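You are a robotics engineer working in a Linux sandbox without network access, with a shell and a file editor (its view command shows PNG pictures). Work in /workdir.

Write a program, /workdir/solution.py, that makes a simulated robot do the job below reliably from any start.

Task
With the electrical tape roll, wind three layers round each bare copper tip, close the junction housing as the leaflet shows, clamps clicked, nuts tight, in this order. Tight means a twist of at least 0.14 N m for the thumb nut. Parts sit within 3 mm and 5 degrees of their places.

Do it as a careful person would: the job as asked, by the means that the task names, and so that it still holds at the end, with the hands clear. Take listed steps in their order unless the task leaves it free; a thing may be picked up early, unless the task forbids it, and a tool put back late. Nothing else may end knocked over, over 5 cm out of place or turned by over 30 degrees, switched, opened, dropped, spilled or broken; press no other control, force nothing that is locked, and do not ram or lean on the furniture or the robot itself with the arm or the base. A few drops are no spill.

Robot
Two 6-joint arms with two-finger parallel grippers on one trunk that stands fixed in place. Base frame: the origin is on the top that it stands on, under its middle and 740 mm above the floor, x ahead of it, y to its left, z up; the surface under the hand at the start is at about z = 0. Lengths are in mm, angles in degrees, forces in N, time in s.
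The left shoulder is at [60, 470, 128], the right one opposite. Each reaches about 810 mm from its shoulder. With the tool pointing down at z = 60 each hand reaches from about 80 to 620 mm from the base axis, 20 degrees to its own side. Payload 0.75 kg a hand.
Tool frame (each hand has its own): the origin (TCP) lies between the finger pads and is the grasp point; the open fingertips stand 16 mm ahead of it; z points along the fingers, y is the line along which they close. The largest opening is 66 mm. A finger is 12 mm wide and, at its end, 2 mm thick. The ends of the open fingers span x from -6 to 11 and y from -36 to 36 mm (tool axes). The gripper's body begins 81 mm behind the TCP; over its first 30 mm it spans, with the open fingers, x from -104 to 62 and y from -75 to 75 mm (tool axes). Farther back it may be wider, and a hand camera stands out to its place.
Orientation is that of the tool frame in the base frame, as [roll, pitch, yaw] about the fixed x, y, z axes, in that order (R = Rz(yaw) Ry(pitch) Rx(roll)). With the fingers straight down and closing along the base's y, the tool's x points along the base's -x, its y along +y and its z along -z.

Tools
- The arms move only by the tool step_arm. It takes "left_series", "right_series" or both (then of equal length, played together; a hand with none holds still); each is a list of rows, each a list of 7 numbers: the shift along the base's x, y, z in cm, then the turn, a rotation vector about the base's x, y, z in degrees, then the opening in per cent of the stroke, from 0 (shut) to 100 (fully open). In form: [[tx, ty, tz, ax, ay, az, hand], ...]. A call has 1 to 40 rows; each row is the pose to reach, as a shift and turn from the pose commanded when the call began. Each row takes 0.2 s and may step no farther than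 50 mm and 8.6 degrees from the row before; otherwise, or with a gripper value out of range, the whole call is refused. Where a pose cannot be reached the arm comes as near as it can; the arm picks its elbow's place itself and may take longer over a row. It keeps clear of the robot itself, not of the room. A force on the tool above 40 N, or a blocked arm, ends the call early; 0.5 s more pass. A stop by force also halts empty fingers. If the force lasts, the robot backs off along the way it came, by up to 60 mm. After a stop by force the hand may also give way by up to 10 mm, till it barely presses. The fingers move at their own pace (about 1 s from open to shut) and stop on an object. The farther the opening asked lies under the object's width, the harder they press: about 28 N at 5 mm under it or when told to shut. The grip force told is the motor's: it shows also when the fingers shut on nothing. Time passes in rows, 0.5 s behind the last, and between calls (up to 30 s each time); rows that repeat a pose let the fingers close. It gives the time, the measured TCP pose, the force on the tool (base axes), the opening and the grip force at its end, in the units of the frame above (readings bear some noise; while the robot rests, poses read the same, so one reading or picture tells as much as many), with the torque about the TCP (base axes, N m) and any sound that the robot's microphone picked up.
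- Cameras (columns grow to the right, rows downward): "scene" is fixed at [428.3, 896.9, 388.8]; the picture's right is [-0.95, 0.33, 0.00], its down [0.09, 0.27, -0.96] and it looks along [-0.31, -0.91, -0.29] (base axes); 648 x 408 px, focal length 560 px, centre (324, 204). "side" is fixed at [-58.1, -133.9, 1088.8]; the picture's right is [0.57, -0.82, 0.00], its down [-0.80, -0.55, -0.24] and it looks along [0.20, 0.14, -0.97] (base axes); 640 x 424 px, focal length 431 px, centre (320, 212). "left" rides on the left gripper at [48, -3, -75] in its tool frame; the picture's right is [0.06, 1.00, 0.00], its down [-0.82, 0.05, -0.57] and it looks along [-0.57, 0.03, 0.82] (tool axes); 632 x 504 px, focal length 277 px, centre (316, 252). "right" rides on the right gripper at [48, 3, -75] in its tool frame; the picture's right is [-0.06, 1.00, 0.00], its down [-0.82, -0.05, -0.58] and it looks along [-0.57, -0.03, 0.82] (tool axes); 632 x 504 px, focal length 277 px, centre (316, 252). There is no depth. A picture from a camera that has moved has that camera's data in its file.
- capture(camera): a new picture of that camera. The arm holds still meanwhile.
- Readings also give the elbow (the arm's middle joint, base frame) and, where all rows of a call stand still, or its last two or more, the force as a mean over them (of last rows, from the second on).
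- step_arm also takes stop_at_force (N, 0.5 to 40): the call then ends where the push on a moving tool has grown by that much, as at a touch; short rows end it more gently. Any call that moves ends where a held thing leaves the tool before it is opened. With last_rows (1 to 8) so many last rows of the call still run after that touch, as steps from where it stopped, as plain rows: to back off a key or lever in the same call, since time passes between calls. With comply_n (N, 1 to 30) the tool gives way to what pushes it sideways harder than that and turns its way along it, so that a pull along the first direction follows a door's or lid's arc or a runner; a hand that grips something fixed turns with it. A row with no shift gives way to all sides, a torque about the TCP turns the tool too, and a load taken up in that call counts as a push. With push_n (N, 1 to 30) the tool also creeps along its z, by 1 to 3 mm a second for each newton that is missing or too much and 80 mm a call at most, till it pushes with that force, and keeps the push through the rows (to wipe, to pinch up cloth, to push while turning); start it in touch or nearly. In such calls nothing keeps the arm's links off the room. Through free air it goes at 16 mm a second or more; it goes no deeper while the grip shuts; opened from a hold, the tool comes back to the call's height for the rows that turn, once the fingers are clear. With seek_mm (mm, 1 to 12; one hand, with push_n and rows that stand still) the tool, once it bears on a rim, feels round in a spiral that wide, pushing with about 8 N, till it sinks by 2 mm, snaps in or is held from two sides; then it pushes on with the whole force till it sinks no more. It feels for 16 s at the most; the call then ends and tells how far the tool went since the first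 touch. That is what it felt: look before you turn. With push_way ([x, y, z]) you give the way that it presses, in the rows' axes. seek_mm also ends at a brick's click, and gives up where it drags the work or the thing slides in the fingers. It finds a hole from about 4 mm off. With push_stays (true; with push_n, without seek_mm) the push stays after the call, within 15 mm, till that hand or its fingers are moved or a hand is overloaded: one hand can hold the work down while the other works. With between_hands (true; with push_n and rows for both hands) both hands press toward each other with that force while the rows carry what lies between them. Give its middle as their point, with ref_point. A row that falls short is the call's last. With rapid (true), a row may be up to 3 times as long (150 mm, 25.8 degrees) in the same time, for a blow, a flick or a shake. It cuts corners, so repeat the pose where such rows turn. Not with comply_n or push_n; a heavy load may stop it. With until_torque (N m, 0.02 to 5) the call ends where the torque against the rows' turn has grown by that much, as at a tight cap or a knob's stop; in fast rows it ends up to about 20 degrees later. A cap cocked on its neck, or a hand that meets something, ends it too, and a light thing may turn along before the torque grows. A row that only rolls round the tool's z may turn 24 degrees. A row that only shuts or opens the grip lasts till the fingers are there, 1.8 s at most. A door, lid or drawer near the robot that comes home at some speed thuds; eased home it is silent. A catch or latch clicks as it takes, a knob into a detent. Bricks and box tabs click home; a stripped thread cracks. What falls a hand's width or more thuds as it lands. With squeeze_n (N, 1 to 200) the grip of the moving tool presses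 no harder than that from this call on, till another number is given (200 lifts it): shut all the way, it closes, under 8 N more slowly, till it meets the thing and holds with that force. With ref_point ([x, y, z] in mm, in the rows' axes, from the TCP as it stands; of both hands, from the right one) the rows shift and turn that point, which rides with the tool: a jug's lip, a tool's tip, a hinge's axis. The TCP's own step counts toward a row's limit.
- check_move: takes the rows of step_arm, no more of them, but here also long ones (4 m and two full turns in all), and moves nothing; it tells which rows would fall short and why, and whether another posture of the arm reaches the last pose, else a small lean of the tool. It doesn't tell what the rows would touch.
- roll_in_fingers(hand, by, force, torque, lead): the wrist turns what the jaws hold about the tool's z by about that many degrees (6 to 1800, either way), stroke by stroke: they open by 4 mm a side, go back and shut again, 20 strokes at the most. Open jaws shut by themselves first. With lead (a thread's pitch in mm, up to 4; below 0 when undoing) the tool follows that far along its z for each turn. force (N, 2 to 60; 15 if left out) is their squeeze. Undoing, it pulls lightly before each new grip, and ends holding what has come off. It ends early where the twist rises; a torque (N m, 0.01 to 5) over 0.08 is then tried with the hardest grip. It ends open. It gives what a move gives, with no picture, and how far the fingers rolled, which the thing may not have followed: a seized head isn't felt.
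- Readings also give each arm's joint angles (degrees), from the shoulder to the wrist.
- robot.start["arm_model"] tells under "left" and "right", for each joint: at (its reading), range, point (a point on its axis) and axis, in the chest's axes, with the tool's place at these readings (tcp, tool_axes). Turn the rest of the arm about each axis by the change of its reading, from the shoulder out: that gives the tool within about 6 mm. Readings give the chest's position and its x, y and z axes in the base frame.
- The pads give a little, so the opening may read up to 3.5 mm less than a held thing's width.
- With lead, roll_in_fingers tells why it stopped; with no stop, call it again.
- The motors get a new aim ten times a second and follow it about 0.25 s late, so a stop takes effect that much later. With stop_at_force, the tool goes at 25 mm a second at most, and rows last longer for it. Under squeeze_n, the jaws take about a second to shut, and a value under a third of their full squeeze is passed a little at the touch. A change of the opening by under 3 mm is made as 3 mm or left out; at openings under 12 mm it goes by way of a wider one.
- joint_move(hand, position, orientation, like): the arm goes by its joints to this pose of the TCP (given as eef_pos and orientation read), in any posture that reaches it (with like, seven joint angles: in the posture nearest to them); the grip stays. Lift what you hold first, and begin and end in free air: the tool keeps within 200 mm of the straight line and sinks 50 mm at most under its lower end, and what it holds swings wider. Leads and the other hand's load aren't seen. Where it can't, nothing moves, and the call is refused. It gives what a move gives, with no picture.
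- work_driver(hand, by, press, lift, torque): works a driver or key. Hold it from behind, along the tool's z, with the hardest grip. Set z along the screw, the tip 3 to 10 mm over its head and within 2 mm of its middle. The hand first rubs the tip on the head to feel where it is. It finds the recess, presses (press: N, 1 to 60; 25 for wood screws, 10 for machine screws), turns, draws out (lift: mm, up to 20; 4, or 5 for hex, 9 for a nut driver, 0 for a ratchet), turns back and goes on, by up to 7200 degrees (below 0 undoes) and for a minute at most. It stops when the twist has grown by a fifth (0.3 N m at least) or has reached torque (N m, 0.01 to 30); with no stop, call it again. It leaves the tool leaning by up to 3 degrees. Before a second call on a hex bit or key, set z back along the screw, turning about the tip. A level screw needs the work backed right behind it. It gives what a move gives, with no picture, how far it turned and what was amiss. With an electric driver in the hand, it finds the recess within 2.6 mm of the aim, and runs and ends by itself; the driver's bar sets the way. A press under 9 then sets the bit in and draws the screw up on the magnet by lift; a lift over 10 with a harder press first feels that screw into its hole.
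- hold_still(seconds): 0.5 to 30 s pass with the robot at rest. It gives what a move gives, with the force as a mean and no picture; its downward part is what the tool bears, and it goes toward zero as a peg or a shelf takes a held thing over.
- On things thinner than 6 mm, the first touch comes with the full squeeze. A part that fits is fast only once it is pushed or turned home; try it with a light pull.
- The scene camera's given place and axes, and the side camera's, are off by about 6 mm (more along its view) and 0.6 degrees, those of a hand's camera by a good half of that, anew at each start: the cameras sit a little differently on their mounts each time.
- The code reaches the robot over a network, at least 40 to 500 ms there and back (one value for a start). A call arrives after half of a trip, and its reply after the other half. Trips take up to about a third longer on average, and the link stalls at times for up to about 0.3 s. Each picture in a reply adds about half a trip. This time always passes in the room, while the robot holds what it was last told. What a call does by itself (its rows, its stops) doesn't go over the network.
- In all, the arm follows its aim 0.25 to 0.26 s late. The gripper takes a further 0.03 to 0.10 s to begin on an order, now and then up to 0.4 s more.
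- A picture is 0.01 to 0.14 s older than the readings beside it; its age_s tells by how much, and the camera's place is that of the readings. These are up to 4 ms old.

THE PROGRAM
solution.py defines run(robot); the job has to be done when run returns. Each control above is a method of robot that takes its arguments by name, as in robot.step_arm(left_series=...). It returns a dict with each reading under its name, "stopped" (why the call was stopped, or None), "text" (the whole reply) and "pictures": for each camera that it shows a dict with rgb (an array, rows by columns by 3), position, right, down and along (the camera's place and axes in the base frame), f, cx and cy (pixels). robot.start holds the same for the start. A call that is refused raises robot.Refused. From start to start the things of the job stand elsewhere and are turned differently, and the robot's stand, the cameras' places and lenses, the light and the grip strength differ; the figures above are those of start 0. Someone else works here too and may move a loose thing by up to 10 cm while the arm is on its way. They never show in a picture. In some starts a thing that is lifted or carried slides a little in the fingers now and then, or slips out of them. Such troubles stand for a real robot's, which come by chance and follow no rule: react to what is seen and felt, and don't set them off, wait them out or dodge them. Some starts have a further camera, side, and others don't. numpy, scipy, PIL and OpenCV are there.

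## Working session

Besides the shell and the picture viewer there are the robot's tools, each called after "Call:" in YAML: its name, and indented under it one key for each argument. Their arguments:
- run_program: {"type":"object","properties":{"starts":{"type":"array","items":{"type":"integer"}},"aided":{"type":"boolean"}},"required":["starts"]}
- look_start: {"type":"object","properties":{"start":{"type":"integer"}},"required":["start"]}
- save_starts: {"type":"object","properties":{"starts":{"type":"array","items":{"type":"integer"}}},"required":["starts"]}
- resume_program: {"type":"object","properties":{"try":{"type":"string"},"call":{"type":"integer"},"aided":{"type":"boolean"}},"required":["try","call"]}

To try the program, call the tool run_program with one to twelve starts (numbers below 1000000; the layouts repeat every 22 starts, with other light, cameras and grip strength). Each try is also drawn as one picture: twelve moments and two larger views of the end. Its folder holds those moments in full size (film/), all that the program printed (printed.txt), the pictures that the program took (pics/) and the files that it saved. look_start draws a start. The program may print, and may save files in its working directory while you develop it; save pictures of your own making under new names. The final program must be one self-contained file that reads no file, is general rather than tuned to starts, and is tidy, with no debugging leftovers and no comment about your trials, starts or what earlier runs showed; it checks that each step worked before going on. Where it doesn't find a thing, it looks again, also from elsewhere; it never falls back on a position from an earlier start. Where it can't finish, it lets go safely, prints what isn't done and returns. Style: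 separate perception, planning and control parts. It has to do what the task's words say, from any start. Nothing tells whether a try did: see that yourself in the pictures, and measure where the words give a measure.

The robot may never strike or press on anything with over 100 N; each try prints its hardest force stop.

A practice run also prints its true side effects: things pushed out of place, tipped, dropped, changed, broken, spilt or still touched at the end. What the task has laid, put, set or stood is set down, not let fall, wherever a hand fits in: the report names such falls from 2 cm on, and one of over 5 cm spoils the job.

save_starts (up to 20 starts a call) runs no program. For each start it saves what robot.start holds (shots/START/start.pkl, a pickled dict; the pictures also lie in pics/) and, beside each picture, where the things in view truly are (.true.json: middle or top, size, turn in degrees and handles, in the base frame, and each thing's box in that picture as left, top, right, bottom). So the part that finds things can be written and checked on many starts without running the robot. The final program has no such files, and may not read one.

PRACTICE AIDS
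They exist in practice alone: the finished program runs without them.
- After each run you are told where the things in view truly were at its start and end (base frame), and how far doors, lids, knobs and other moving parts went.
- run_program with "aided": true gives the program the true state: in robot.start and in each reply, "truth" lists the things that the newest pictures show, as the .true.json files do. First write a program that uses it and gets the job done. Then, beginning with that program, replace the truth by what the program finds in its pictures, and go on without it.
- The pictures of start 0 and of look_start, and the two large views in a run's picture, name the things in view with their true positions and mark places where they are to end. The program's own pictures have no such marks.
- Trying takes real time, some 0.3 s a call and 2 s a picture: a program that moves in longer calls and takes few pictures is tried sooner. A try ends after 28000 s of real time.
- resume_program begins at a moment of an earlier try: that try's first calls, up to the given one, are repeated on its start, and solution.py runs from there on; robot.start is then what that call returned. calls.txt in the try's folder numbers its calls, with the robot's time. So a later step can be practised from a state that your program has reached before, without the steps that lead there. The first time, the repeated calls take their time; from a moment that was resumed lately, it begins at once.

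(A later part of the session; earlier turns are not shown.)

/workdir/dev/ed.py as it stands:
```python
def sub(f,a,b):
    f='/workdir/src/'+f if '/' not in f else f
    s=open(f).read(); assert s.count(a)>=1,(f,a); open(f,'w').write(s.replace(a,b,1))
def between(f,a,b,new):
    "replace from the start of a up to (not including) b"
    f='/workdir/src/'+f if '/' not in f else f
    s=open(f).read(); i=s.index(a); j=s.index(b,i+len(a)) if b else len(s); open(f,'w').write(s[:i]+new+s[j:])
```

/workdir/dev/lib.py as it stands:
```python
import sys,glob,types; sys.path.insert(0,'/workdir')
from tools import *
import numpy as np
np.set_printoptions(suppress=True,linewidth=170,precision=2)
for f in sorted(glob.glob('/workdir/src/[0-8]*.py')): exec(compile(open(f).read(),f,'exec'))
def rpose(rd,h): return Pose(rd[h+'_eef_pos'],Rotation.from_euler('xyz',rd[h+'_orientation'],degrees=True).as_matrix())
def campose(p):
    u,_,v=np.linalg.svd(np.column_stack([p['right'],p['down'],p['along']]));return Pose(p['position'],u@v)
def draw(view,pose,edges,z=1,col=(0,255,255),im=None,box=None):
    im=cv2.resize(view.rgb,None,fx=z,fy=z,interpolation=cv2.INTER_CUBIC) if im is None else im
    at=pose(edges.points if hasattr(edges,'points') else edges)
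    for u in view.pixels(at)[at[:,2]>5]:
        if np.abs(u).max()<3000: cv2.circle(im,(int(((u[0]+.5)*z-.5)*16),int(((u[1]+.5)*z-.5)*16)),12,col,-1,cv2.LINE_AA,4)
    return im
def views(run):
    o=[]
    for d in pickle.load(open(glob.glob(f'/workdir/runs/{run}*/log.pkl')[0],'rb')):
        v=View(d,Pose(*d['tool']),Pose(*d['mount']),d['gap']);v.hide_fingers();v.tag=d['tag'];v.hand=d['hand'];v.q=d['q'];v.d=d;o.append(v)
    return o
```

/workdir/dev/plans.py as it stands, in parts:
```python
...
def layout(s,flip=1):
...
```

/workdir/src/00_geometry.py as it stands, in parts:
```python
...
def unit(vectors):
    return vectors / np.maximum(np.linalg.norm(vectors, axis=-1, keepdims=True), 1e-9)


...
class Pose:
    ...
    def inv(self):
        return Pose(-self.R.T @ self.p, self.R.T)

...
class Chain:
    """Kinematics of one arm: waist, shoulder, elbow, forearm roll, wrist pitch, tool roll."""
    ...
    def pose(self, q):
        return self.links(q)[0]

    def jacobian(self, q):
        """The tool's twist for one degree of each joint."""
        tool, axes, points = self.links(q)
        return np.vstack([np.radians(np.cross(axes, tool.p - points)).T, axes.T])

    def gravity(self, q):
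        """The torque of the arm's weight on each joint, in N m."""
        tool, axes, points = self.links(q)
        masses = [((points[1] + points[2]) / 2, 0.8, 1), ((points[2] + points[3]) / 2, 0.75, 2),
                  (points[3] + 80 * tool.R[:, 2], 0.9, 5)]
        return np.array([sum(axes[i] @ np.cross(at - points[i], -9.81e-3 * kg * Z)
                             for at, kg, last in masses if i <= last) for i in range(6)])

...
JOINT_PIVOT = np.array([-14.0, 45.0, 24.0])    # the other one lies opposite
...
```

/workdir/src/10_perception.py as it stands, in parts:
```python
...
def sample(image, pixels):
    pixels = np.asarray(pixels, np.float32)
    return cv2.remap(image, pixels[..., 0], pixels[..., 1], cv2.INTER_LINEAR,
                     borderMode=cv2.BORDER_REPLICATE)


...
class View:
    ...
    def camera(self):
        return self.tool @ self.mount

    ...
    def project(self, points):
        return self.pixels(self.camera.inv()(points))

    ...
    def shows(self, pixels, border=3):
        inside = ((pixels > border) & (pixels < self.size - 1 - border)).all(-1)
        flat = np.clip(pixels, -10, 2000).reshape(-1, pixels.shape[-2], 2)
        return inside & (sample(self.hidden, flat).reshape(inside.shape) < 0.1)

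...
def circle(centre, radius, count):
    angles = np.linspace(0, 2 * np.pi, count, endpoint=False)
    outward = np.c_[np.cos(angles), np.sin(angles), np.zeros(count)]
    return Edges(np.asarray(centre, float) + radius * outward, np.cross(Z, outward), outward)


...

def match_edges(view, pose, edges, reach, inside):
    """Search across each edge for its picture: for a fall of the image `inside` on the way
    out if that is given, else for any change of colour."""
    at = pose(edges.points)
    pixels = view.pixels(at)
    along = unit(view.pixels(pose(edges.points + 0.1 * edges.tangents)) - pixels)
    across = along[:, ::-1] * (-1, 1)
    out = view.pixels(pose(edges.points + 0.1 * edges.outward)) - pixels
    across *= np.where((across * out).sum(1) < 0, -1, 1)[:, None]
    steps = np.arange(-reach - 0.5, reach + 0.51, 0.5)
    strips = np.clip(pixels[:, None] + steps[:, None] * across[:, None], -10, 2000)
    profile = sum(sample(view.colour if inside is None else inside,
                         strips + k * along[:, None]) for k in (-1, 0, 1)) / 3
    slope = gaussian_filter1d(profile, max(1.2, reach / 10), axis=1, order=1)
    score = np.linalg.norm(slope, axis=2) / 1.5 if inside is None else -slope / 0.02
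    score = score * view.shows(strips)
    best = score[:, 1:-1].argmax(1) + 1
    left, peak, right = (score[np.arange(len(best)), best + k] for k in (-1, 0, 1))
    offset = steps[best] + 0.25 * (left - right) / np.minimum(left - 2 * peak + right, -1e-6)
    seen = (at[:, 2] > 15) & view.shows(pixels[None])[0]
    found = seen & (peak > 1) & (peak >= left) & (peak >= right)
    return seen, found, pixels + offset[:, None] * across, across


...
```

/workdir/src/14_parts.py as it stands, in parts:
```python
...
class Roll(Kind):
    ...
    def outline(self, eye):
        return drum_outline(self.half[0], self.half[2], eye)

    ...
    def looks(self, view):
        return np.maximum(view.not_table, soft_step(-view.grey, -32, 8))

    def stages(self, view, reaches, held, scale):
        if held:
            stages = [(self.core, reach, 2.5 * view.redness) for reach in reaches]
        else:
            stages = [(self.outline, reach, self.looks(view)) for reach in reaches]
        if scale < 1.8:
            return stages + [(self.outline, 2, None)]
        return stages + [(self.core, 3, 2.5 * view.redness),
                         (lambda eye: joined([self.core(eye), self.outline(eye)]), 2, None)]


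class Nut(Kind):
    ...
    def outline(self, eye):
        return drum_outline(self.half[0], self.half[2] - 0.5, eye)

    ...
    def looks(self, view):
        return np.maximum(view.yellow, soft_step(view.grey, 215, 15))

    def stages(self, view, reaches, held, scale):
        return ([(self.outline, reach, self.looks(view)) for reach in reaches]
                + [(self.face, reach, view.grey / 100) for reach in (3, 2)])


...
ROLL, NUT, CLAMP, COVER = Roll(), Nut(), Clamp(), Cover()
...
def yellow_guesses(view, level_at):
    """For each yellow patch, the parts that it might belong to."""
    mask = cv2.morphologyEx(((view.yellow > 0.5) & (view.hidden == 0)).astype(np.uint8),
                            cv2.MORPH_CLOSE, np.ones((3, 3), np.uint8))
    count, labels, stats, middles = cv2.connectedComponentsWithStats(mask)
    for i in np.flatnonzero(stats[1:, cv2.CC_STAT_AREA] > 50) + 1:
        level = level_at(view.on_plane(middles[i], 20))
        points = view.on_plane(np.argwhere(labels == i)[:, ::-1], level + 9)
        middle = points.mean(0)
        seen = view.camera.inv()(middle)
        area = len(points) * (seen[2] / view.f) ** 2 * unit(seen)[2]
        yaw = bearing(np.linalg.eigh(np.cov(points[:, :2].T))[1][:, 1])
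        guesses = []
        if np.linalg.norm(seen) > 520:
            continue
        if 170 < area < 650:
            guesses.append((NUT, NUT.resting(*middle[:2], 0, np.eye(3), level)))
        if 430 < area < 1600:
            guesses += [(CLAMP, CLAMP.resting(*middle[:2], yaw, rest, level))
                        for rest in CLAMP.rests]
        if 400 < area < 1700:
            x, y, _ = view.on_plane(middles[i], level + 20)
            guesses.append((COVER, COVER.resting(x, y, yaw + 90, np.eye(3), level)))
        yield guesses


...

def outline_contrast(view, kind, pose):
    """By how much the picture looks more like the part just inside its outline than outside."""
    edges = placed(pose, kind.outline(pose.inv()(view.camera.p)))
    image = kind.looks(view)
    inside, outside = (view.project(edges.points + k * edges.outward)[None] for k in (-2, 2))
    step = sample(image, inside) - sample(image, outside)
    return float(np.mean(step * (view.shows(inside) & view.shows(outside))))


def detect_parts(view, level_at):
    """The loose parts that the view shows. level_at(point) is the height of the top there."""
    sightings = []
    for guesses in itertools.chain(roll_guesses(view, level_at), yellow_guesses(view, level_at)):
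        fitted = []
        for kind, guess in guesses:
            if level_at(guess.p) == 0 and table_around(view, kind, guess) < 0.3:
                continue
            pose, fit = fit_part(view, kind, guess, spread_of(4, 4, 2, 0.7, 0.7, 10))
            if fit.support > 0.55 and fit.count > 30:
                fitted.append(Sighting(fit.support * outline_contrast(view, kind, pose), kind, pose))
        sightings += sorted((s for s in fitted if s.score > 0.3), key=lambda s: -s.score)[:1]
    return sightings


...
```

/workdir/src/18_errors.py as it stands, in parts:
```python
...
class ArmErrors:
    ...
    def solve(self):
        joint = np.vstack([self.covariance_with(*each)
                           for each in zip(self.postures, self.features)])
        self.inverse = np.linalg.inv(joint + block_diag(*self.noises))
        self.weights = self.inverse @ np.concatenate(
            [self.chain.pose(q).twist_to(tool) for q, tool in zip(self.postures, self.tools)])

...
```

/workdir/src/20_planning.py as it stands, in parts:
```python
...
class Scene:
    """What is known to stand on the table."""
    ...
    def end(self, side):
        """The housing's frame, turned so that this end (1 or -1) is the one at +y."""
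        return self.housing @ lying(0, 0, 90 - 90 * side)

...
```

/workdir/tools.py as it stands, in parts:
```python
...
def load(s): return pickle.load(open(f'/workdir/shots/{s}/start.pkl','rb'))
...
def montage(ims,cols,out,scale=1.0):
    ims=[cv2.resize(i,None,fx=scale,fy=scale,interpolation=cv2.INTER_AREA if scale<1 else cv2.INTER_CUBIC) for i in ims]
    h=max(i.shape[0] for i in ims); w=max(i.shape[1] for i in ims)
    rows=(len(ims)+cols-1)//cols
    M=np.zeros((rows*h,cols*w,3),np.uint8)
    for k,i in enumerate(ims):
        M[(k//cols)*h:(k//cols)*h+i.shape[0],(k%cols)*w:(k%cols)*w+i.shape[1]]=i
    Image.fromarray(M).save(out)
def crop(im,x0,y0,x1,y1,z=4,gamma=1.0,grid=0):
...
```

View /tmp/m.png

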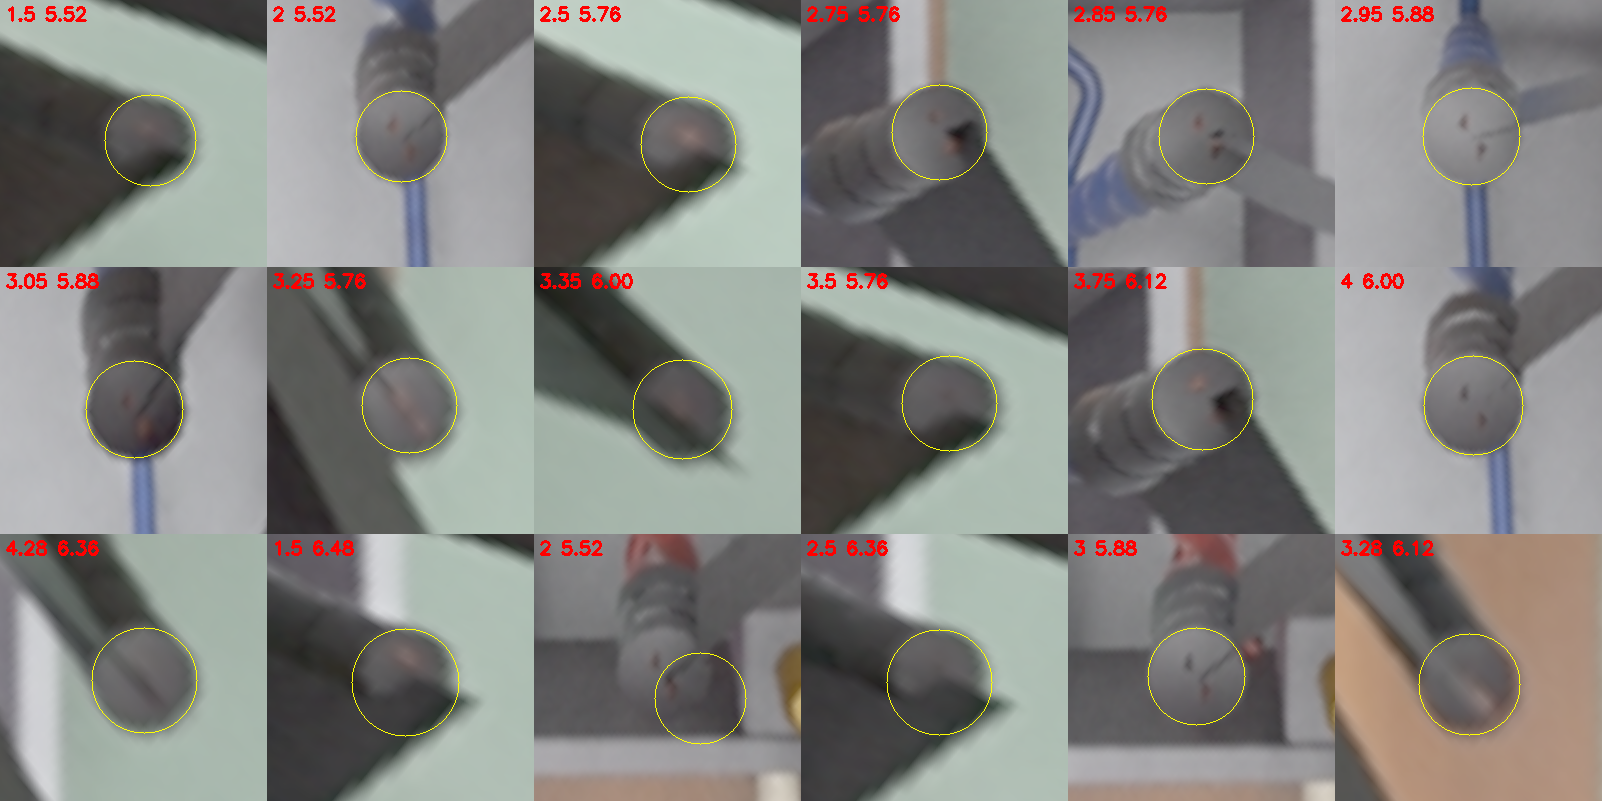

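```bash
cd /workdir; cat > /tmp/a.py <<'E'
exec(open('/workdir/dev/lib.py').read())
S=pickle.load(open('runs/011_start22/sends.pkl','rb'))
c=Chain(-1)
def show(t0,t1):
  for n,t,q0,a0,A,q1,F,M,J in S:
    if t0<t<t1: print('%.0f'%t,len(A),'daim',A[-1]-a0,'dq',q1-q0,'lead',A[-1]-q1,'dp',(c.pose(q1).p-c.pose(q0).p).round(1))
show(255,269);print();show(617,655)
E
python /tmp/a.py
```

```text
258 14 daim [  2.78  26.07  -4.49  -0.78 -20.85   5.53] dq [  2.39  26.12  -4.29  -1.01 -20.89   5.24] lead [ 0.2  -0.29 -1.38  0.03 -0.06  0.02] dp [  20.6  134.7 -173.4]
261 9 daim [ 0.27  1.42  6.32  0.56 -6.35  0.91] dq [ 0.22  1.57  5.09  0.33 -6.26  0.84] lead [ 0.25 -0.44 -0.15  0.26 -0.15  0.08] dp [ -3.6   1.5 -40.3]
262 2 daim [-0.29 -0.43 -0.55 -0.65  0.1  -0.25] dq [ 0.01  0.08 -0.06 -0.43  0.25  0.07] lead [-0.06 -0.94 -0.64  0.04 -0.3  -0.23] dp [ 1.1 -0.9 -0.4]
263 2 daim [ 0.01  0.08 -0.79  0.52  0.25 -0.42] dq [-0.04  0.04 -0.46  0.38  0.18 -0.21] lead [-0.01 -0.91 -0.97  0.19 -0.24 -0.44] dp [-0.5  1.5  2. ]
266 9 daim [ 1.76 -1.19  2.41 -0.94 -0.5   2.05] dq [ 1.03 -0.12  1.43 -0.75 -0.37  1.22] lead [ 0.72 -1.98  0.   -0.   -0.37  0.38] dp [-8.  -2.8 -6.6]
268 8 daim [-2.49  1.72 -2.34  0.8   0.33 -2.69] dq [-0.83  0.2  -1.15  0.74  0.13 -1.87] lead [-0.94 -0.46 -1.18  0.06 -0.17 -0.44] dp [6.1 2.9 4.4]

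618 3 daim [-0.98  0.81  5.85  0.06 -5.93 -1.79] dq [-0.15  0.34  5.53 -0.07 -6.21 -1.59] lead [ 0.11  0.33  0.51 -1.69 -0.83  0.6 ] dp [  2.3  -3.4 -31.5]
619 2 daim [ 0.45 -1.25 -0.22 -0.77 -0.22  1.26] dq [-0.02 -0.13  0.21 -0.7  -0.07  0.61] lead [ 0.58 -0.79  0.08 -1.75 -0.99  1.24] dp [ 2.1 -1.2 -0.2]
621 4 daim [-0.61  2.15  1.29  1.46 -1.48 -1.35] dq [-0.01  0.93  1.12  0.99 -1.83 -0.55] lead [-0.02  0.42  0.24 -1.28 -0.63  0.45] dp [ -2.3   0.6 -14.2]
622 2 daim [ 0.37 -0.62 -0.77 -1.18 -0.12  1.03] dq [-0.02  0.02 -0.04 -0.59 -0.02  0.3 ] lead [ 0.37 -0.21 -0.48 -1.87 -0.73  1.18] dp [ 1.9 -0.3 -0.1]
623 2 daim [-0.02  0.02  0.4   0.32 -0.02 -0.7 ] dq [-0.01 -0.01  0.01 -0.11  0.08 -0.04] lead [ 0.36 -0.19 -0.1  -1.44 -0.82  0.53] dp [ 0.3 -0.4 -0.1]
624 2 daim [-0.01 -0.01 -0.53 -0.11  0.08  0.28] dq [-0.01 -0.01 -0.26  0.17  0.32  0.02] lead [ 0.36 -0.19 -0.36 -1.73 -1.07  0.78] dp [-0.4  0.3  1.5]
626 3 daim [-0.61  1.1  -0.38  1.11  0.3  -0.97] dq [-0.36  0.71 -0.39  0.87  0.22 -0.62] lead [ 0.11  0.2  -0.34 -1.49 -0.99  0.44] dp [ 1.1  0.1 -4.8]
627 2 daim [ 0.3  -0.46  0.35  0.35 -0.01 -0.29] dq [-0.   -0.02  0.11  0.44 -0.38 -0.45] lead [ 0.42 -0.24 -0.11 -1.57 -0.61  0.6 ] dp [-0.9  1.1  0.1]
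628 2 daim [-0.   -0.02  0.11 -0.48  0.05  0.23] dq [ 0.   -0.04  0.48  0.04 -0.44 -0.08] lead [ 0.41 -0.22 -0.48 -2.09 -0.12  0.91] dp [-0.2 -0.7 -2.1]
630 3 daim [ 0.   -0.83  0.17 -0.04 -0.51 -0.08] dq [-0.04  0.05 -0.06 -0.3   0.05 -0.06] lead [ 0.45 -1.1  -0.25 -1.84 -0.68  0.9 ] dp [ 1.2 -0.3 -0.3]
631 3 daim [-0.04 -0.21 -0.06  0.61  0.32  0.37] dq [ 0.02 -0.04  0.05  0.27  0.26  0.17] lead [ 0.39 -1.27 -0.35 -1.5  -0.61  1.09] dp [-1.3 -0.7 -0. ]
632 3 daim [ 0.02 -0.21  0.05 -0.22 -0.04 -0.28] dq [-0.05 -0.13  0.02  0.11 -0.17 -0.11] lead [ 0.46 -1.35 -0.33 -1.84 -0.48  0.92] dp [0.4 0.6 1.4]
633 2 daim [-0.05 -0.03  0.02  0.11 -0.17 -0.11] dq [0. 0. 0. 0. 0. 0.] lead [ 0.41 -1.38 -0.3  -1.72 -0.65  0.81] dp [0. 0. 0.]
634 2 daim [ 0.   -0.08  0.   -0.    0.   -0.  ] dq [ 0.02  0.02 -0.16 -0.02  0.13  0.05] lead [ 0.4  -1.48 -0.14 -1.71 -0.79  0.76] dp [-0.1  0.3  0.6]
636 6 daim [ 0.56  1.94  0.65 -0.85 -0.95  0.6 ] dq [ 0.04  0.28  0.13 -0.48 -0.85  0.04] lead [ 0.91  0.18  0.38 -2.07 -0.89  1.33] dp [ 1.6  1.4 -3. ]
643 29 daim [-0.72  0.   -0.72  0.    0.19 -0.64] dq [ 0.09  0.09 -0.14 -0.3   0.39 -0.01] lead [ 0.1   0.09 -0.2  -1.77 -1.09  0.69] dp [-0.4 -0.8 -0.6]
645 6 daim [ 0.34 -2.32 -1.55 -0.22  2.68  1.03] dq [-0.03 -0.88 -1.14 -0.26  1.96  0.63] lead [ 0.47 -1.35 -0.62 -1.74 -0.37  1.09] dp [ 0.5 -0.3 13.9]
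646 3 daim [ 0.36  1.46  1.17  0.52 -0.93 -0.75] dq [ 0.12  0.02 -0.08  0.09 -0.23 -0.04] lead [ 0.72  0.09  0.63 -1.31 -1.07  0.38] dp [-1.1  1.4  0.5]
648 4 daim [-0.33 -0.77  0.93 -0.35 -0.81  0.34] dq [-0.05 -0.01  1.56  0.01 -1.36 -0.03] lead [ 0.43 -0.66  0.   -1.66 -0.52  0.75] dp [ 0.1 -2.7 -8. ]
649 2 daim [-0.05 -0.01 -0.67  0.48 -0.15 -0.53] dq [ 0.01  0.02 -0.02  0.5  -0.06 -0.55] lead [ 0.38 -0.69 -0.65 -1.69 -0.62  0.77] dp [-1.4  0.7  0.2]
650 2 daim [ 0.01 -0.77  0.45 -0.57 -0.06  0.78] dq [-0.01 -0.12  0.02 -0.52  0.06  0.38] lead [ 0.39 -1.34 -0.23 -1.74 -0.73  1.17] dp [ 1.5 -0.6  0.8]
652 2 daim [-0.01  0.65 -0.48  0.54  0.06 -0.32] dq [ 0.05  0.01  0.02  0.19 -0.11  0.41] lead [ 0.34 -0.7  -0.73 -1.39 -0.57  0.45] dp [-0.9  0.5 -0. ]
653 3 daim [ 0.04  1.15 -0.48 -0.61  0.38 -0.29] dq [-0.04  0.23 -0.62 -0.26  0.57 -0.33] lead [ 0.42  0.23 -0.58 -1.74 -0.76  0.48] dp [1.2 0.4 0.8]
654 3 daim [-0.04  0.17  0.33  0.6   0.01  0.2 ] dq [ 0.05  0.22  0.03  0.5  -0.02 -0.14] lead [ 0.33  0.17 -0.29 -1.64 -0.72  0.82] dp [-2.   0.2 -2.2]
```

```bash
cd /workdir; cat > /tmp/a.py <<'E'
exec(open('/workdir/dev/lib.py').read())
np.set_printoptions(precision=3)
for run,t1 in (('011_start22',270),('010_start0',1e9),('010_start25',1e9)):
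  S=pickle.load(open(f'runs/{run}/sends.pkl','rb'))
  for hand,sd in(('left',1),('right',-1)):
    c=Chain(sd);L=[];T=[];G=[]
    for n,t,q0,a0,A,q1,F,M,J in S:
        if n==hand and t<t1:
            Jm=c.jacobian(q1);tau=np.degrees(Jm[:3].T@F)/1000+Jm[3:].T@M
            L.append(A[-1]-q1);T.append(tau);G.append(c.gravity(q1))
    if len(L)<10: continue
    L,T,G=map(np.array,(L,T,G));o=[]
    for i in range(6):
        A=np.c_[T[:,i],np.ones(len(L)),G[:,i]];x=np.linalg.lstsq(A,L[:,i],rcond=None)[0];o.append('%.2f/%.2f/%.2f(%.2f)'%(*x,np.std(A@x-L[:,i])))
    print(run,hand,len(L),*o)
E
python /tmp/a.py
```

```text
011_start22 left 32 -0.47/-0.01/0.00(0.29) 0.90/0.05/-0.18(0.21) -0.30/8.35/-2.41(0.28) -0.20/0.04/-1.78(0.12) 0.04/0.03/-0.88(0.24) -3.05/0.07/0.00(0.22)
011_start22 right 65 -0.93/-0.01/0.00(0.30) -0.05/-0.08/-0.12(0.51) -0.29/0.27/-0.22(0.23) 0.04/0.08/-1.69(0.19) 0.03/-0.04/-0.70(0.20) -4.10/-0.09/-0.00(0.31)
010_start0 left 62 -0.38/-0.13/0.00(1.10) -0.09/8.27/-1.08(4.24) 0.25/-60.12/15.19(5.78) -0.52/-0.23/-2.08(0.13) -0.17/1.93/-14.12(1.80) -3.75/0.00/-0.00(1.07)
010_start0 right 59 -0.85/0.10/0.00(0.25) 0.68/-0.44/0.01(0.40) -0.28/-14.11/3.80(0.19) -0.56/-0.17/1.16(0.13) 0.14/-0.13/0.33(0.22) -3.52/0.08/0.00(0.19)
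010_start25 left 62 -0.34/-0.25/0.00(1.09) 0.22/8.76/-1.15(4.38) 0.15/-78.01/19.83(5.76) -0.83/0.01/-1.64(0.17) -0.07/2.15/-16.86(1.70) -2.47/-0.24/-0.00(1.04)
010_start25 right 59 -0.31/0.12/0.00(0.26) 1.16/-0.28/-0.23(0.45) -0.30/11.92/-3.44(0.13) -0.55/0.02/4.09(0.15) 0.11/-0.09/3.79(0.17) -4.22/0.16/-0.00(0.23)
```

```bash
cd /workdir; cat > /tmp/a.py <<'E'
exec(open('/workdir/dev/lib.py').read())
np.set_printoptions(precision=3)
def way(q0,a0,A):
    w=np.zeros(6)
    P=np.vstack([a0,A]);
    return P
for run,t1 in (('008_start22',200),('009_start25',230),('011_start22',270),('007_start22',1e9),('007_start23',1e9),('007_start24',1e9)):
  try: S=pickle.load(open(f'runs/{run}/sends.pkl','rb'))
  except Exception as e: print(run,e);continue
  for hand,sd in(('left',1),('right',-1)):
    c=Chain(sd);L=[];W=[];G=[]
    for n,t,q0,a0,A,q1,F,M,*_ in S:
        if n==hand and t<t1 and len(A)>=6 and len(A)!=31:
            d=A[-1]-A[-5];L.append(A[-1]-q1);W.append(np.sign(d)*(np.abs(d)>0.6));G.append(c.gravity(q1))
    if len(L)<10: continue
    L,W,G=map(np.array,(L,W,G));o=[]
    for i in range(6):
        k=W[:,i]!=0
        A=np.c_[W[k,i],np.ones(k.sum()),G[k,i]];x=np.linalg.solve(A.T@A+np.diag([0,0.3,0.001])+1e-6*np.eye(3),A.T@L[k,i]);o.append('%.2f/%.2f/%.2f(%.2f)'%(*x,np.std(A@x-L[k,i])))
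    print(run,hand[0],len(L),*o)
print(G[::3])
E
python /tmp/a.py
```

```text
008_start22 [Errno 2] No such file or directory: 'runs/008_start22/sends.pkl'
009_start25 [Errno 2] No such file or directory: 'runs/009_start25/sends.pkl'
011_start22 l 23 0.22/0.06/0.00(0.24) 0.24/0.11/-0.14(0.18) 0.49/0.18/-0.23(0.25) 0.05/0.05/-1.10(0.04) 0.09/0.01/1.20(0.17) 0.25/0.07/-0.00(0.21)
011_start22 r 41 0.30/-0.07/0.00(0.28) 0.40/-0.12/-0.13(0.23) 0.56/0.07/-0.18(0.14) 0.06/0.09/-1.54(0.18) 0.04/-0.05/-0.62(0.17) 0.29/-0.08/-0.00(0.28)
007_start22 [Errno 2] No such file or directory: 'runs/007_start22/sends.pkl'
007_start23 [Errno 2] No such file or directory: 'runs/007_start23/sends.pkl'
007_start24 [Errno 2] No such file or directory: 'runs/007_start24/sends.pkl'
[[ 0.     0.803  3.696  0.003  0.007  0.   ]
 [ 0.     1.498  3.724  0.004 -0.003 -0.   ]
 [ 0.     6.882  3.692 -0.136 -0.048 -0.   ]
 [ 0.     1.444  3.692 -0.012 -0.031  0.   ]
 [ 0.     1.48   3.697 -0.005 -0.025  0.   ]
 [ 0.     3.269  3.715 -0.011 -0.031 -0.   ]
 [ 0.     0.9    3.672 -0.013 -0.031  0.   ]
 [ 0.     1.452  3.696 -0.013 -0.031  0.   ]
 [ 0.     2.519  3.204  0.054  0.136  0.   ]
 [ 0.     6.298  3.784  0.058  0.127  0.   ]
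 [ 0.     6.337  3.664  0.055  0.132 -0.   ]
 [ 0.     5.062  3.852  0.071  0.131 -0.   ]
 [ 0.     5.078  3.717  0.067  0.137 -0.   ]
 [ 0.     7.773  3.78   0.081  0.107 -0.   ]]
```

```bash
cd /workdir; cat > /tmp/a.py <<'E'
exec(open('/workdir/dev/lib.py').read())
V=views('011')
ims=[]
for i,side in [(52,-1),(54,-1),(55,-1),(56,-1),(57,-1),(58,-1),(63,-1),(66,-1),(71,-1),(72,-1),(62,1),(64,1),(65,1),(66,1),(68,1),(69,1),(70,-1),(59,-1)]:
    v=V[i];H=Pose(*v.d['H']);sc=Scene(H)
    P=sc.end(side)(JOINT_PIVOT+Z*np.array([[78],[71.75],[65.5]]));U=v.project(P);u=U[1].round().astype(int)
    if not(0<u[0]<630 and 0<u[1]<500): continue
    im=np.pad(v.rgb,((40,40),(40,40),(0,0)))
    c=crop(im,u[0]+8,u[1]+8,u[0]+72,u[1]+72,4,0.55);cv2.putText(c,str(i),(5,20),0,0.6,(255,255,0),1)
    for w in U: cv2.circle(c,tuple(((w-u+32.5)*4).astype(int)),2,(255,255,0),-1)
    ims.append(c)
montage(ims,6,'/tmp/m.png',1)
E
python /tmp/a.py
```

```text
(no output)
```

View /tmp/m.png

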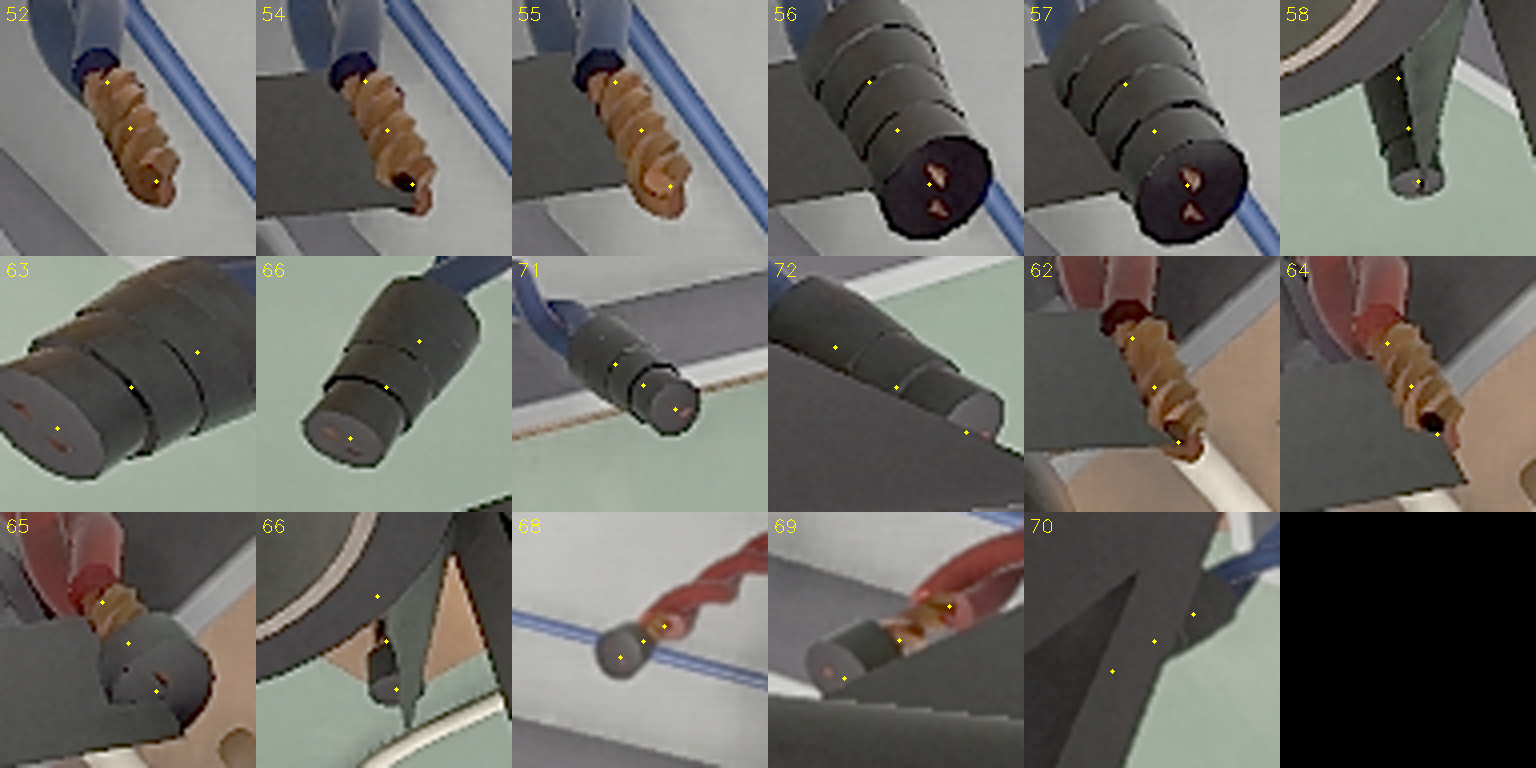

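```bash
cd /workdir; cat > /tmp/a.py <<'E'
exec(open('/workdir/dev/lib.py').read())
S=pickle.load(open('runs/011_start22/sends.pkl','rb'))
c=Chain(-1)
last=None
for n,t,q0,a0,A,q1,F,M,J in S:
    if n!='right': continue
    J=np.array(J)
    if 617<t<655: print('%.0f'%t,len(A),'daim',A[-1]-a0,'dJ',(J-last)[[0,1,3,4,5,6]],'q-J',q1-J[[0,1,3,4,5,6]])
    last=J
E
python /tmp/a.py; grep -n "" runs/011_start22/calls.txt | sed -n 1,8p | cut -c1-250; grep joint_move runs/011_start22/calls.txt | cut -c1-300
```

```text
618 3 daim [-0.98  0.81  5.85  0.06 -5.93 -1.79] dJ [-0.1  0.3  5.6 -0.2 -6.2 -1.5] q-J [ -0.01  11.24 -11.27   0.11  -0.02  -0.09]
619 2 daim [ 0.45 -1.25 -0.22 -0.77 -0.22  1.26] dJ [ 0.   0.   0.  -0.6  0.1  0.5] q-J [ -0.03  11.12 -11.05   0.01  -0.19   0.03]
621 4 daim [-0.61  2.15  1.29  1.46 -1.48 -1.35] dJ [-0.1  0.9  1.2  1.  -1.9 -0.6] q-J [  0.05  11.15 -11.13  -0.    -0.13   0.07]
622 2 daim [ 0.37 -0.62 -0.77 -1.18 -0.12  1.03] dJ [ 0.   0.   0.  -0.6  0.   0.3] q-J [  0.04  11.16 -11.18   0.    -0.15   0.08]
623 2 daim [-0.02  0.02  0.4   0.32 -0.02 -0.7 ] dJ [ 0.   0.   0.  -0.2  0.   0. ] q-J [  0.03  11.16 -11.16   0.09  -0.07   0.03]
624 2 daim [-0.01 -0.01 -0.53 -0.11  0.08  0.28] dJ [ 0.   0.  -0.4  0.2  0.4  0. ] q-J [  0.02  11.14 -11.03   0.07  -0.15   0.06]
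626 3 daim [-0.61  1.1  -0.38  1.11  0.3  -0.97] dJ [-0.3  0.6 -0.2  0.9  0.1 -0.7] q-J [ -0.04  11.25 -11.22   0.04  -0.03   0.13]
627 2 daim [ 0.3  -0.46  0.35  0.35 -0.01 -0.29] dJ [ 0.   0.   0.   0.4 -0.2 -0.4] q-J [ -0.04  11.23 -11.1    0.07  -0.21   0.08]
628 2 daim [-0.   -0.02  0.11 -0.48  0.05  0.23] dJ [-0.1  0.   0.5  0.1 -0.5  0. ] q-J [  0.06  11.2  -11.12   0.01  -0.15   0.  ]
630 3 daim [ 0.   -0.83  0.17 -0.04 -0.51 -0.08] dJ [ 0.   0.   0.  -0.3  0.  -0.1] q-J [  0.02  11.24 -11.18   0.02  -0.1    0.04]
631 3 daim [-0.04 -0.21 -0.06  0.61  0.32  0.37] dJ [0.  0.  0.  0.3 0.3 0.2] q-J [  0.04  11.2  -11.13  -0.01  -0.14   0.01]
632 3 daim [ 0.02 -0.21  0.05 -0.22 -0.04 -0.28] dJ [ 0.  -0.1  0.   0.  -0.2  0. ] q-J [ -0.01  11.17 -11.11   0.11  -0.11  -0.1 ]
633 2 daim [-0.05 -0.03  0.02  0.11 -0.17 -0.11] dJ [0. 0. 0. 0. 0. 0.] q-J [ -0.01  11.17 -11.11   0.11  -0.11  -0.1 ]
634 2 daim [ 0.   -0.08  0.   -0.    0.   -0.  ] dJ [ 0.   0.  -0.2  0.   0.2  0. ] q-J [  0.01  11.19 -11.07   0.09  -0.18  -0.06]
636 6 daim [ 0.56  1.94  0.65 -0.85 -0.95  0.6 ] dJ [ 0.1  0.4  0.1 -0.4 -0.8 -0.1] q-J [ -0.05  11.07 -11.04   0.01  -0.23   0.08]
643 29 daim [-0.72  0.   -0.72  0.    0.19 -0.64] dJ [ 0.1  0.   0.  -0.3  0.2  0. ] q-J [ -0.05  11.16 -11.18   0.01  -0.03   0.07]
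645 6 daim [ 0.34 -2.32 -1.55 -0.22  2.68  1.03] dJ [-0.1 -0.9 -1.1 -0.3  2.   0.6] q-J [  0.02  11.18 -11.21   0.05  -0.07   0.1 ]
646 3 daim [ 0.36  1.46  1.17  0.52 -0.93 -0.75] dJ [ 0.1  0.   0.   0.1 -0.3  0. ] q-J [  0.03  11.2  -11.29   0.04  -0.01   0.06]
648 4 daim [-0.33 -0.77  0.93 -0.35 -0.81  0.34] dJ [ 0.   0.   1.5  0.  -1.3  0. ] q-J [ -0.01  11.19 -11.24   0.05  -0.06   0.03]
649 2 daim [-0.05 -0.01 -0.67  0.48 -0.15 -0.53] dJ [ 0.   0.   0.   0.5 -0.1 -0.5] q-J [ -0.01  11.21 -11.26   0.05  -0.02  -0.02]
650 2 daim [ 0.01 -0.77  0.45 -0.57 -0.06  0.78] dJ [ 0.  -0.1  0.  -0.5  0.1  0.3] q-J [ -0.01  11.19 -11.23   0.03  -0.07   0.06]
652 2 daim [-0.01  0.65 -0.48  0.54  0.06 -0.32] dJ [ 0.   0.   0.   0.3 -0.1  0.3] q-J [  0.03  11.2  -11.21  -0.08  -0.07   0.17]
653 3 daim [ 0.04  1.15 -0.48 -0.61  0.38 -0.29] dJ [ 0.   0.2 -0.7 -0.4  0.6 -0.1] q-J [ -0.01  11.22 -11.13   0.06  -0.1   -0.06]
654 3 daim [-0.04  0.17  0.33  0.6   0.01  0.2 ] dJ [ 0.   0.3  0.   0.6  0.  -0.2] q-J [  0.04  11.14 -11.1   -0.04  -0.13   0.  ]
1:1 0.9 s joint_move
2:2 5.4 s step_arm
3:3 6.4 s joint_move
4:4 10.9 s step_arm
5:5 13.2 s step_arm
6:6 13.4 s capture
7:7 15.5 s step_arm
8:8 15.7 s capture
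1 0.9 s joint_move
3 6.4 s joint_move
```

```bash
cd /workdir; cat > /tmp/e.py <<'E'
exec(open('/workdir/dev/ed.py').read())
between('10_perception.py','def match_edges','    steps = np.arange(-reach','''def in_picture(view, pose, edges):
    """The edges' pixels, and there the directions along them and outward across them."""
    pixels = view.pixels(pose(edges.points))
    along = unit(view.pixels(pose(edges.points + 0.1 * edges.tangents)) - pixels)
    across = along[:, ::-1] * (-1, 1)
    out = view.pixels(pose(edges.points + 0.1 * edges.outward)) - pixels
    return pixels, along, across * np.where((across * out).sum(1) < 0, -1, 1)[:, None]


def match_edges(view, pose, edges, reach, inside):
    """Search across each edge for its picture: for a fall of the image `inside` on the way
    out if that is given, else for any change of colour."""
    pixels, along, across = in_picture(view, pose, edges)
''')
sub('10_perception.py','seen = (at[:, 2] > 15)','seen = (pose(edges.points)[:, 2] > 15)')
between('14_parts.py','def outline_contrast','def detect_parts','''def outline_contrast(view, kind, pose):
    """By how much the picture looks more like the part just inside its outline than outside."""
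    in_camera = view.camera.inv() @ pose
    pixels, _, across = in_picture(view, in_camera, kind.outline(in_camera.inv().p))
    offset = max(3.0, 2 * view.f / np.linalg.norm(in_camera.p))
    inside, outside = (np.clip(pixels + k * across, -10, 2000)[None] for k in (-offset, offset))
    image, seen = kind.looks(view), view.shows(inside) & view.shows(outside)
    step = (sample(image, inside) - sample(image, outside)) * seen
    return float(step.sum() / max(seen.sum(), 0.7 * seen.size, 1))


''')
sub('14_parts.py','''        return ([(self.outline, reach, self.looks(view)) for reach in reaches]
                + [(self.face, reach, view.grey / 100) for reach in (3, 2)])''','''        stages = [(self.outline, reach, self.looks(view)) for reach in reaches]
        if scale < 1.6:
            return stages + [(self.outline, 2, None)]
        return stages + [(self.face, reach, view.grey / 100) for reach in (3, 2)]''')
sub('14_parts.py','''    mask = cv2.morphologyEx(((view.yellow > 0.5) & (view.hidden == 0)).astype(np.uint8),''','''    mask = cv2.morphologyEx(((NUT.looks(view) > 0.5) & (view.hidden == 0)).astype(np.uint8),''')
E
python /tmp/e.py
cat > dev/det.py <<'E'
exec(open('/workdir/dev/plans.py').read().split("if __name__")[0])
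import re as _re
def truth_parts(s):
    sc=layout(s%22);return sc
def evaluate(run,verbose=True):
    s=int(run.split('start')[1]);T=truth_parts(s);V=views(run);out=[]
    sw=[v for v in V if v.tag=='sweep'][:12]
    H=Pose(*V[0].d['H']);sc=Scene(H)
    # sweep views were logged with their updated tool poses
    res={id(p):[] for p in T.loose};fp=[]
    for i,v in enumerate(sw):
        for sg in detect_parts(v,sc.level_at):
            q=T.housing(H.inv()(sg.pose.p))
            m=[p for p in T.loose if p.kind is sg.kind and np.linalg.norm((p.pose.p-q)[:2])<22]
            if m: res[id(m[0])].append(round(sg.score,2))
            else: fp.append((i,sg.kind.name,sg.pose.p.round().tolist(),round(sg.score,2)))
    print(run,'FP',fp)
    for p in T.loose: print('    ',p.kind.name,p.pose.p[:2],res[id(p)])
if __name__=='__main__':
    for r in sys.argv[1:]: evaluate(r)
E
python dev/det.py 007_start22 007_start23 007_start24 008_start22 009_start25 011_start22
```

```text
Traceback (most recent call last):
  File "/workdir/dev/det.py", line 20, in <module>
    for r in sys.argv[1:]: evaluate(r)
                           ~~~~~~~~^^^
  File "/workdir/dev/det.py", line 8, in evaluate
    H=Pose(*V[0].d['H']);sc=Scene(H)
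            ~~~~~~^^^^^
KeyError: 'H'
```

```bash
cd /workdir; python dev/det.py 008_start22 009_start25 011_start22; head -c 600 runs/007_start23/trace.txt; grep '^H' runs/00[78]*/trace.txt | cut -c1-100
```

```text
008_start22 FP [(0, 'tape roll', [116.0, -250.0, 10.0], np.float64(0.66)), (0, 'tape roll', [83.0, 287.0, 8.0], np.float64(0.32)), (1, 'tape roll', [217.0, -126.0, 14.0], np.float64(0.31)), (6, 'tape roll', [72.0, 192.0, 9.0], np.float64(0.5)), (6, 'tape roll', [81.0, 328.0, 11.0], np.float64(0.43)), (8, 'tape roll', [87.0, 285.0, 8.0], np.float64(0.41)), (9, 'tape roll', [203.0, 341.0, 9.0], np.float64(0.34)), (11, 'thumb nut', [84.0, 170.0, 8.0], np.float64(0.67))]
     tape roll [ 120. -220.] [np.float64(0.68), np.float64(0.9), np.float64(0.72), np.float64(0.85), np.float64(0.96), np.float64(0.85), np.float64(0.98), np.float64(0.96), np.float64(0.74)]
     cover [213. 310.] [np.float64(0.56), np.float64(0.68), np.float64(0.75), np.float64(0.34), np.float64(0.79)]
     lead clamp [ 79. 167.] [np.float64(0.74), np.float64(0.43), np.float64(0.86), np.float64(0.77)]
     thumb nut [306.  19.] [np.float64(0.96), np.float64(0.95), np.float64(0.92), np.float64(0.76), np.float64(0.85), np.float64(0.91), np.float64(0.96), np.float64(0.94)]
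     lead clamp [ 93. 289.] [np.float64(0.7), np.float64(0.7), np.float64(0.82), np.float64(0.9)]
     thumb nut [  56. -273.] [np.float64(0.74), np.float64(0.64), np.float64(0.89), np.float64(0.86)]
009_start25 FP [(1, 'tape roll', [220.0, -426.0, 17.0], np.float64(0.7)), (6, 'tape roll', [-4.0, 248.0, 10.0], np.float64(0.31)), (7, 'tape roll', [166.0, 254.0, 10.0], np.float64(0.31))]
     tape roll [ 224. -450.] [np.float64(0.77), np.float64(0.76), np.float64(0.81), np.float64(0.71), np.float64(0.93), np.float64(0.96), np.float64(0.91), np.float64(0.86), np.float64(0.81)]
     cover [164. 210.] [np.float64(0.67), np.float64(0.74), np.float64(0.84), np.float64(0.85)]
     lead clamp [ 64. -67.] [np.float64(0.77), np.float64(0.69), np.float64(0.79), np.float64(0.94), np.float64(0.67)]
     thumb nut [  21. -324.] [np.float64(0.89)]
     lead clamp [  6. 224.] [np.float64(0.56), np.float64(0.8)]
     thumb nut [ 106. -262.] [np.float64(0.92), np.float64(0.8), np.float64(0.92)]
011_start22 FP [(0, 'tape roll', [117.0, -244.0, 10.0], np.float64(0.74)), (6, 'tape roll', [86.0, 313.0, 12.0], np.float64(0.45)), (7, 'tape roll', [88.0, 297.0, 9.0], np.float64(0.5)), (8, 'tape roll', [88.0, 285.0, 8.0], np.float64(0.4)), (9, 'tape roll', [203.0, 342.0, 9.0], np.float64(0.37)), (11, 'thumb nut', [85.0, 170.0, 8.0], np.float64(0.66))]
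     tape roll [ 120. -220.] [np.float64(0.59), np.float64(0.68), np.float64(0.88), np.float64(0.82), np.float64(0.82), np.float64(0.96), np.float64(0.87), np.float64(0.98), np.float64(0.95), np.float64(0.68)]
     cover [213. 310.] [np.float64(0.57), np.float64(0.71), np.float64(0.73), np.float64(0.34), np.float64(0.81)]
     lead clamp [ 79. 167.] [np.float64(0.72), np.float64(0.61), np.float64(0.86), np.float64(0.82)]
     thumb nut [306.  19.] [np.float64(0.86), np.float64(0.89), np.float64(0.96), np.float64(0.78), np.float64(0.89), np.float64(0.94), np.float64(0.88), np.float64(0.94)]
     lead clamp [ 93. 289.] [np.float64(0.73), np.float64(0.7), np.float64(0.82), np.float64(0.87)]
     thumb nut [  56. -273.] [np.float64(0.93), np.float64(0.58), np.float64(0.91), np.float64(0.89)]
H [178.4   3.4   0. ] 1.026369562822694 [('lead clamp', array([ 73.1, 169.6,   7.8])), ('thumb nut',head: cannot open 'runs/007_start23/trace.txt' for reading: No such file or directory
```

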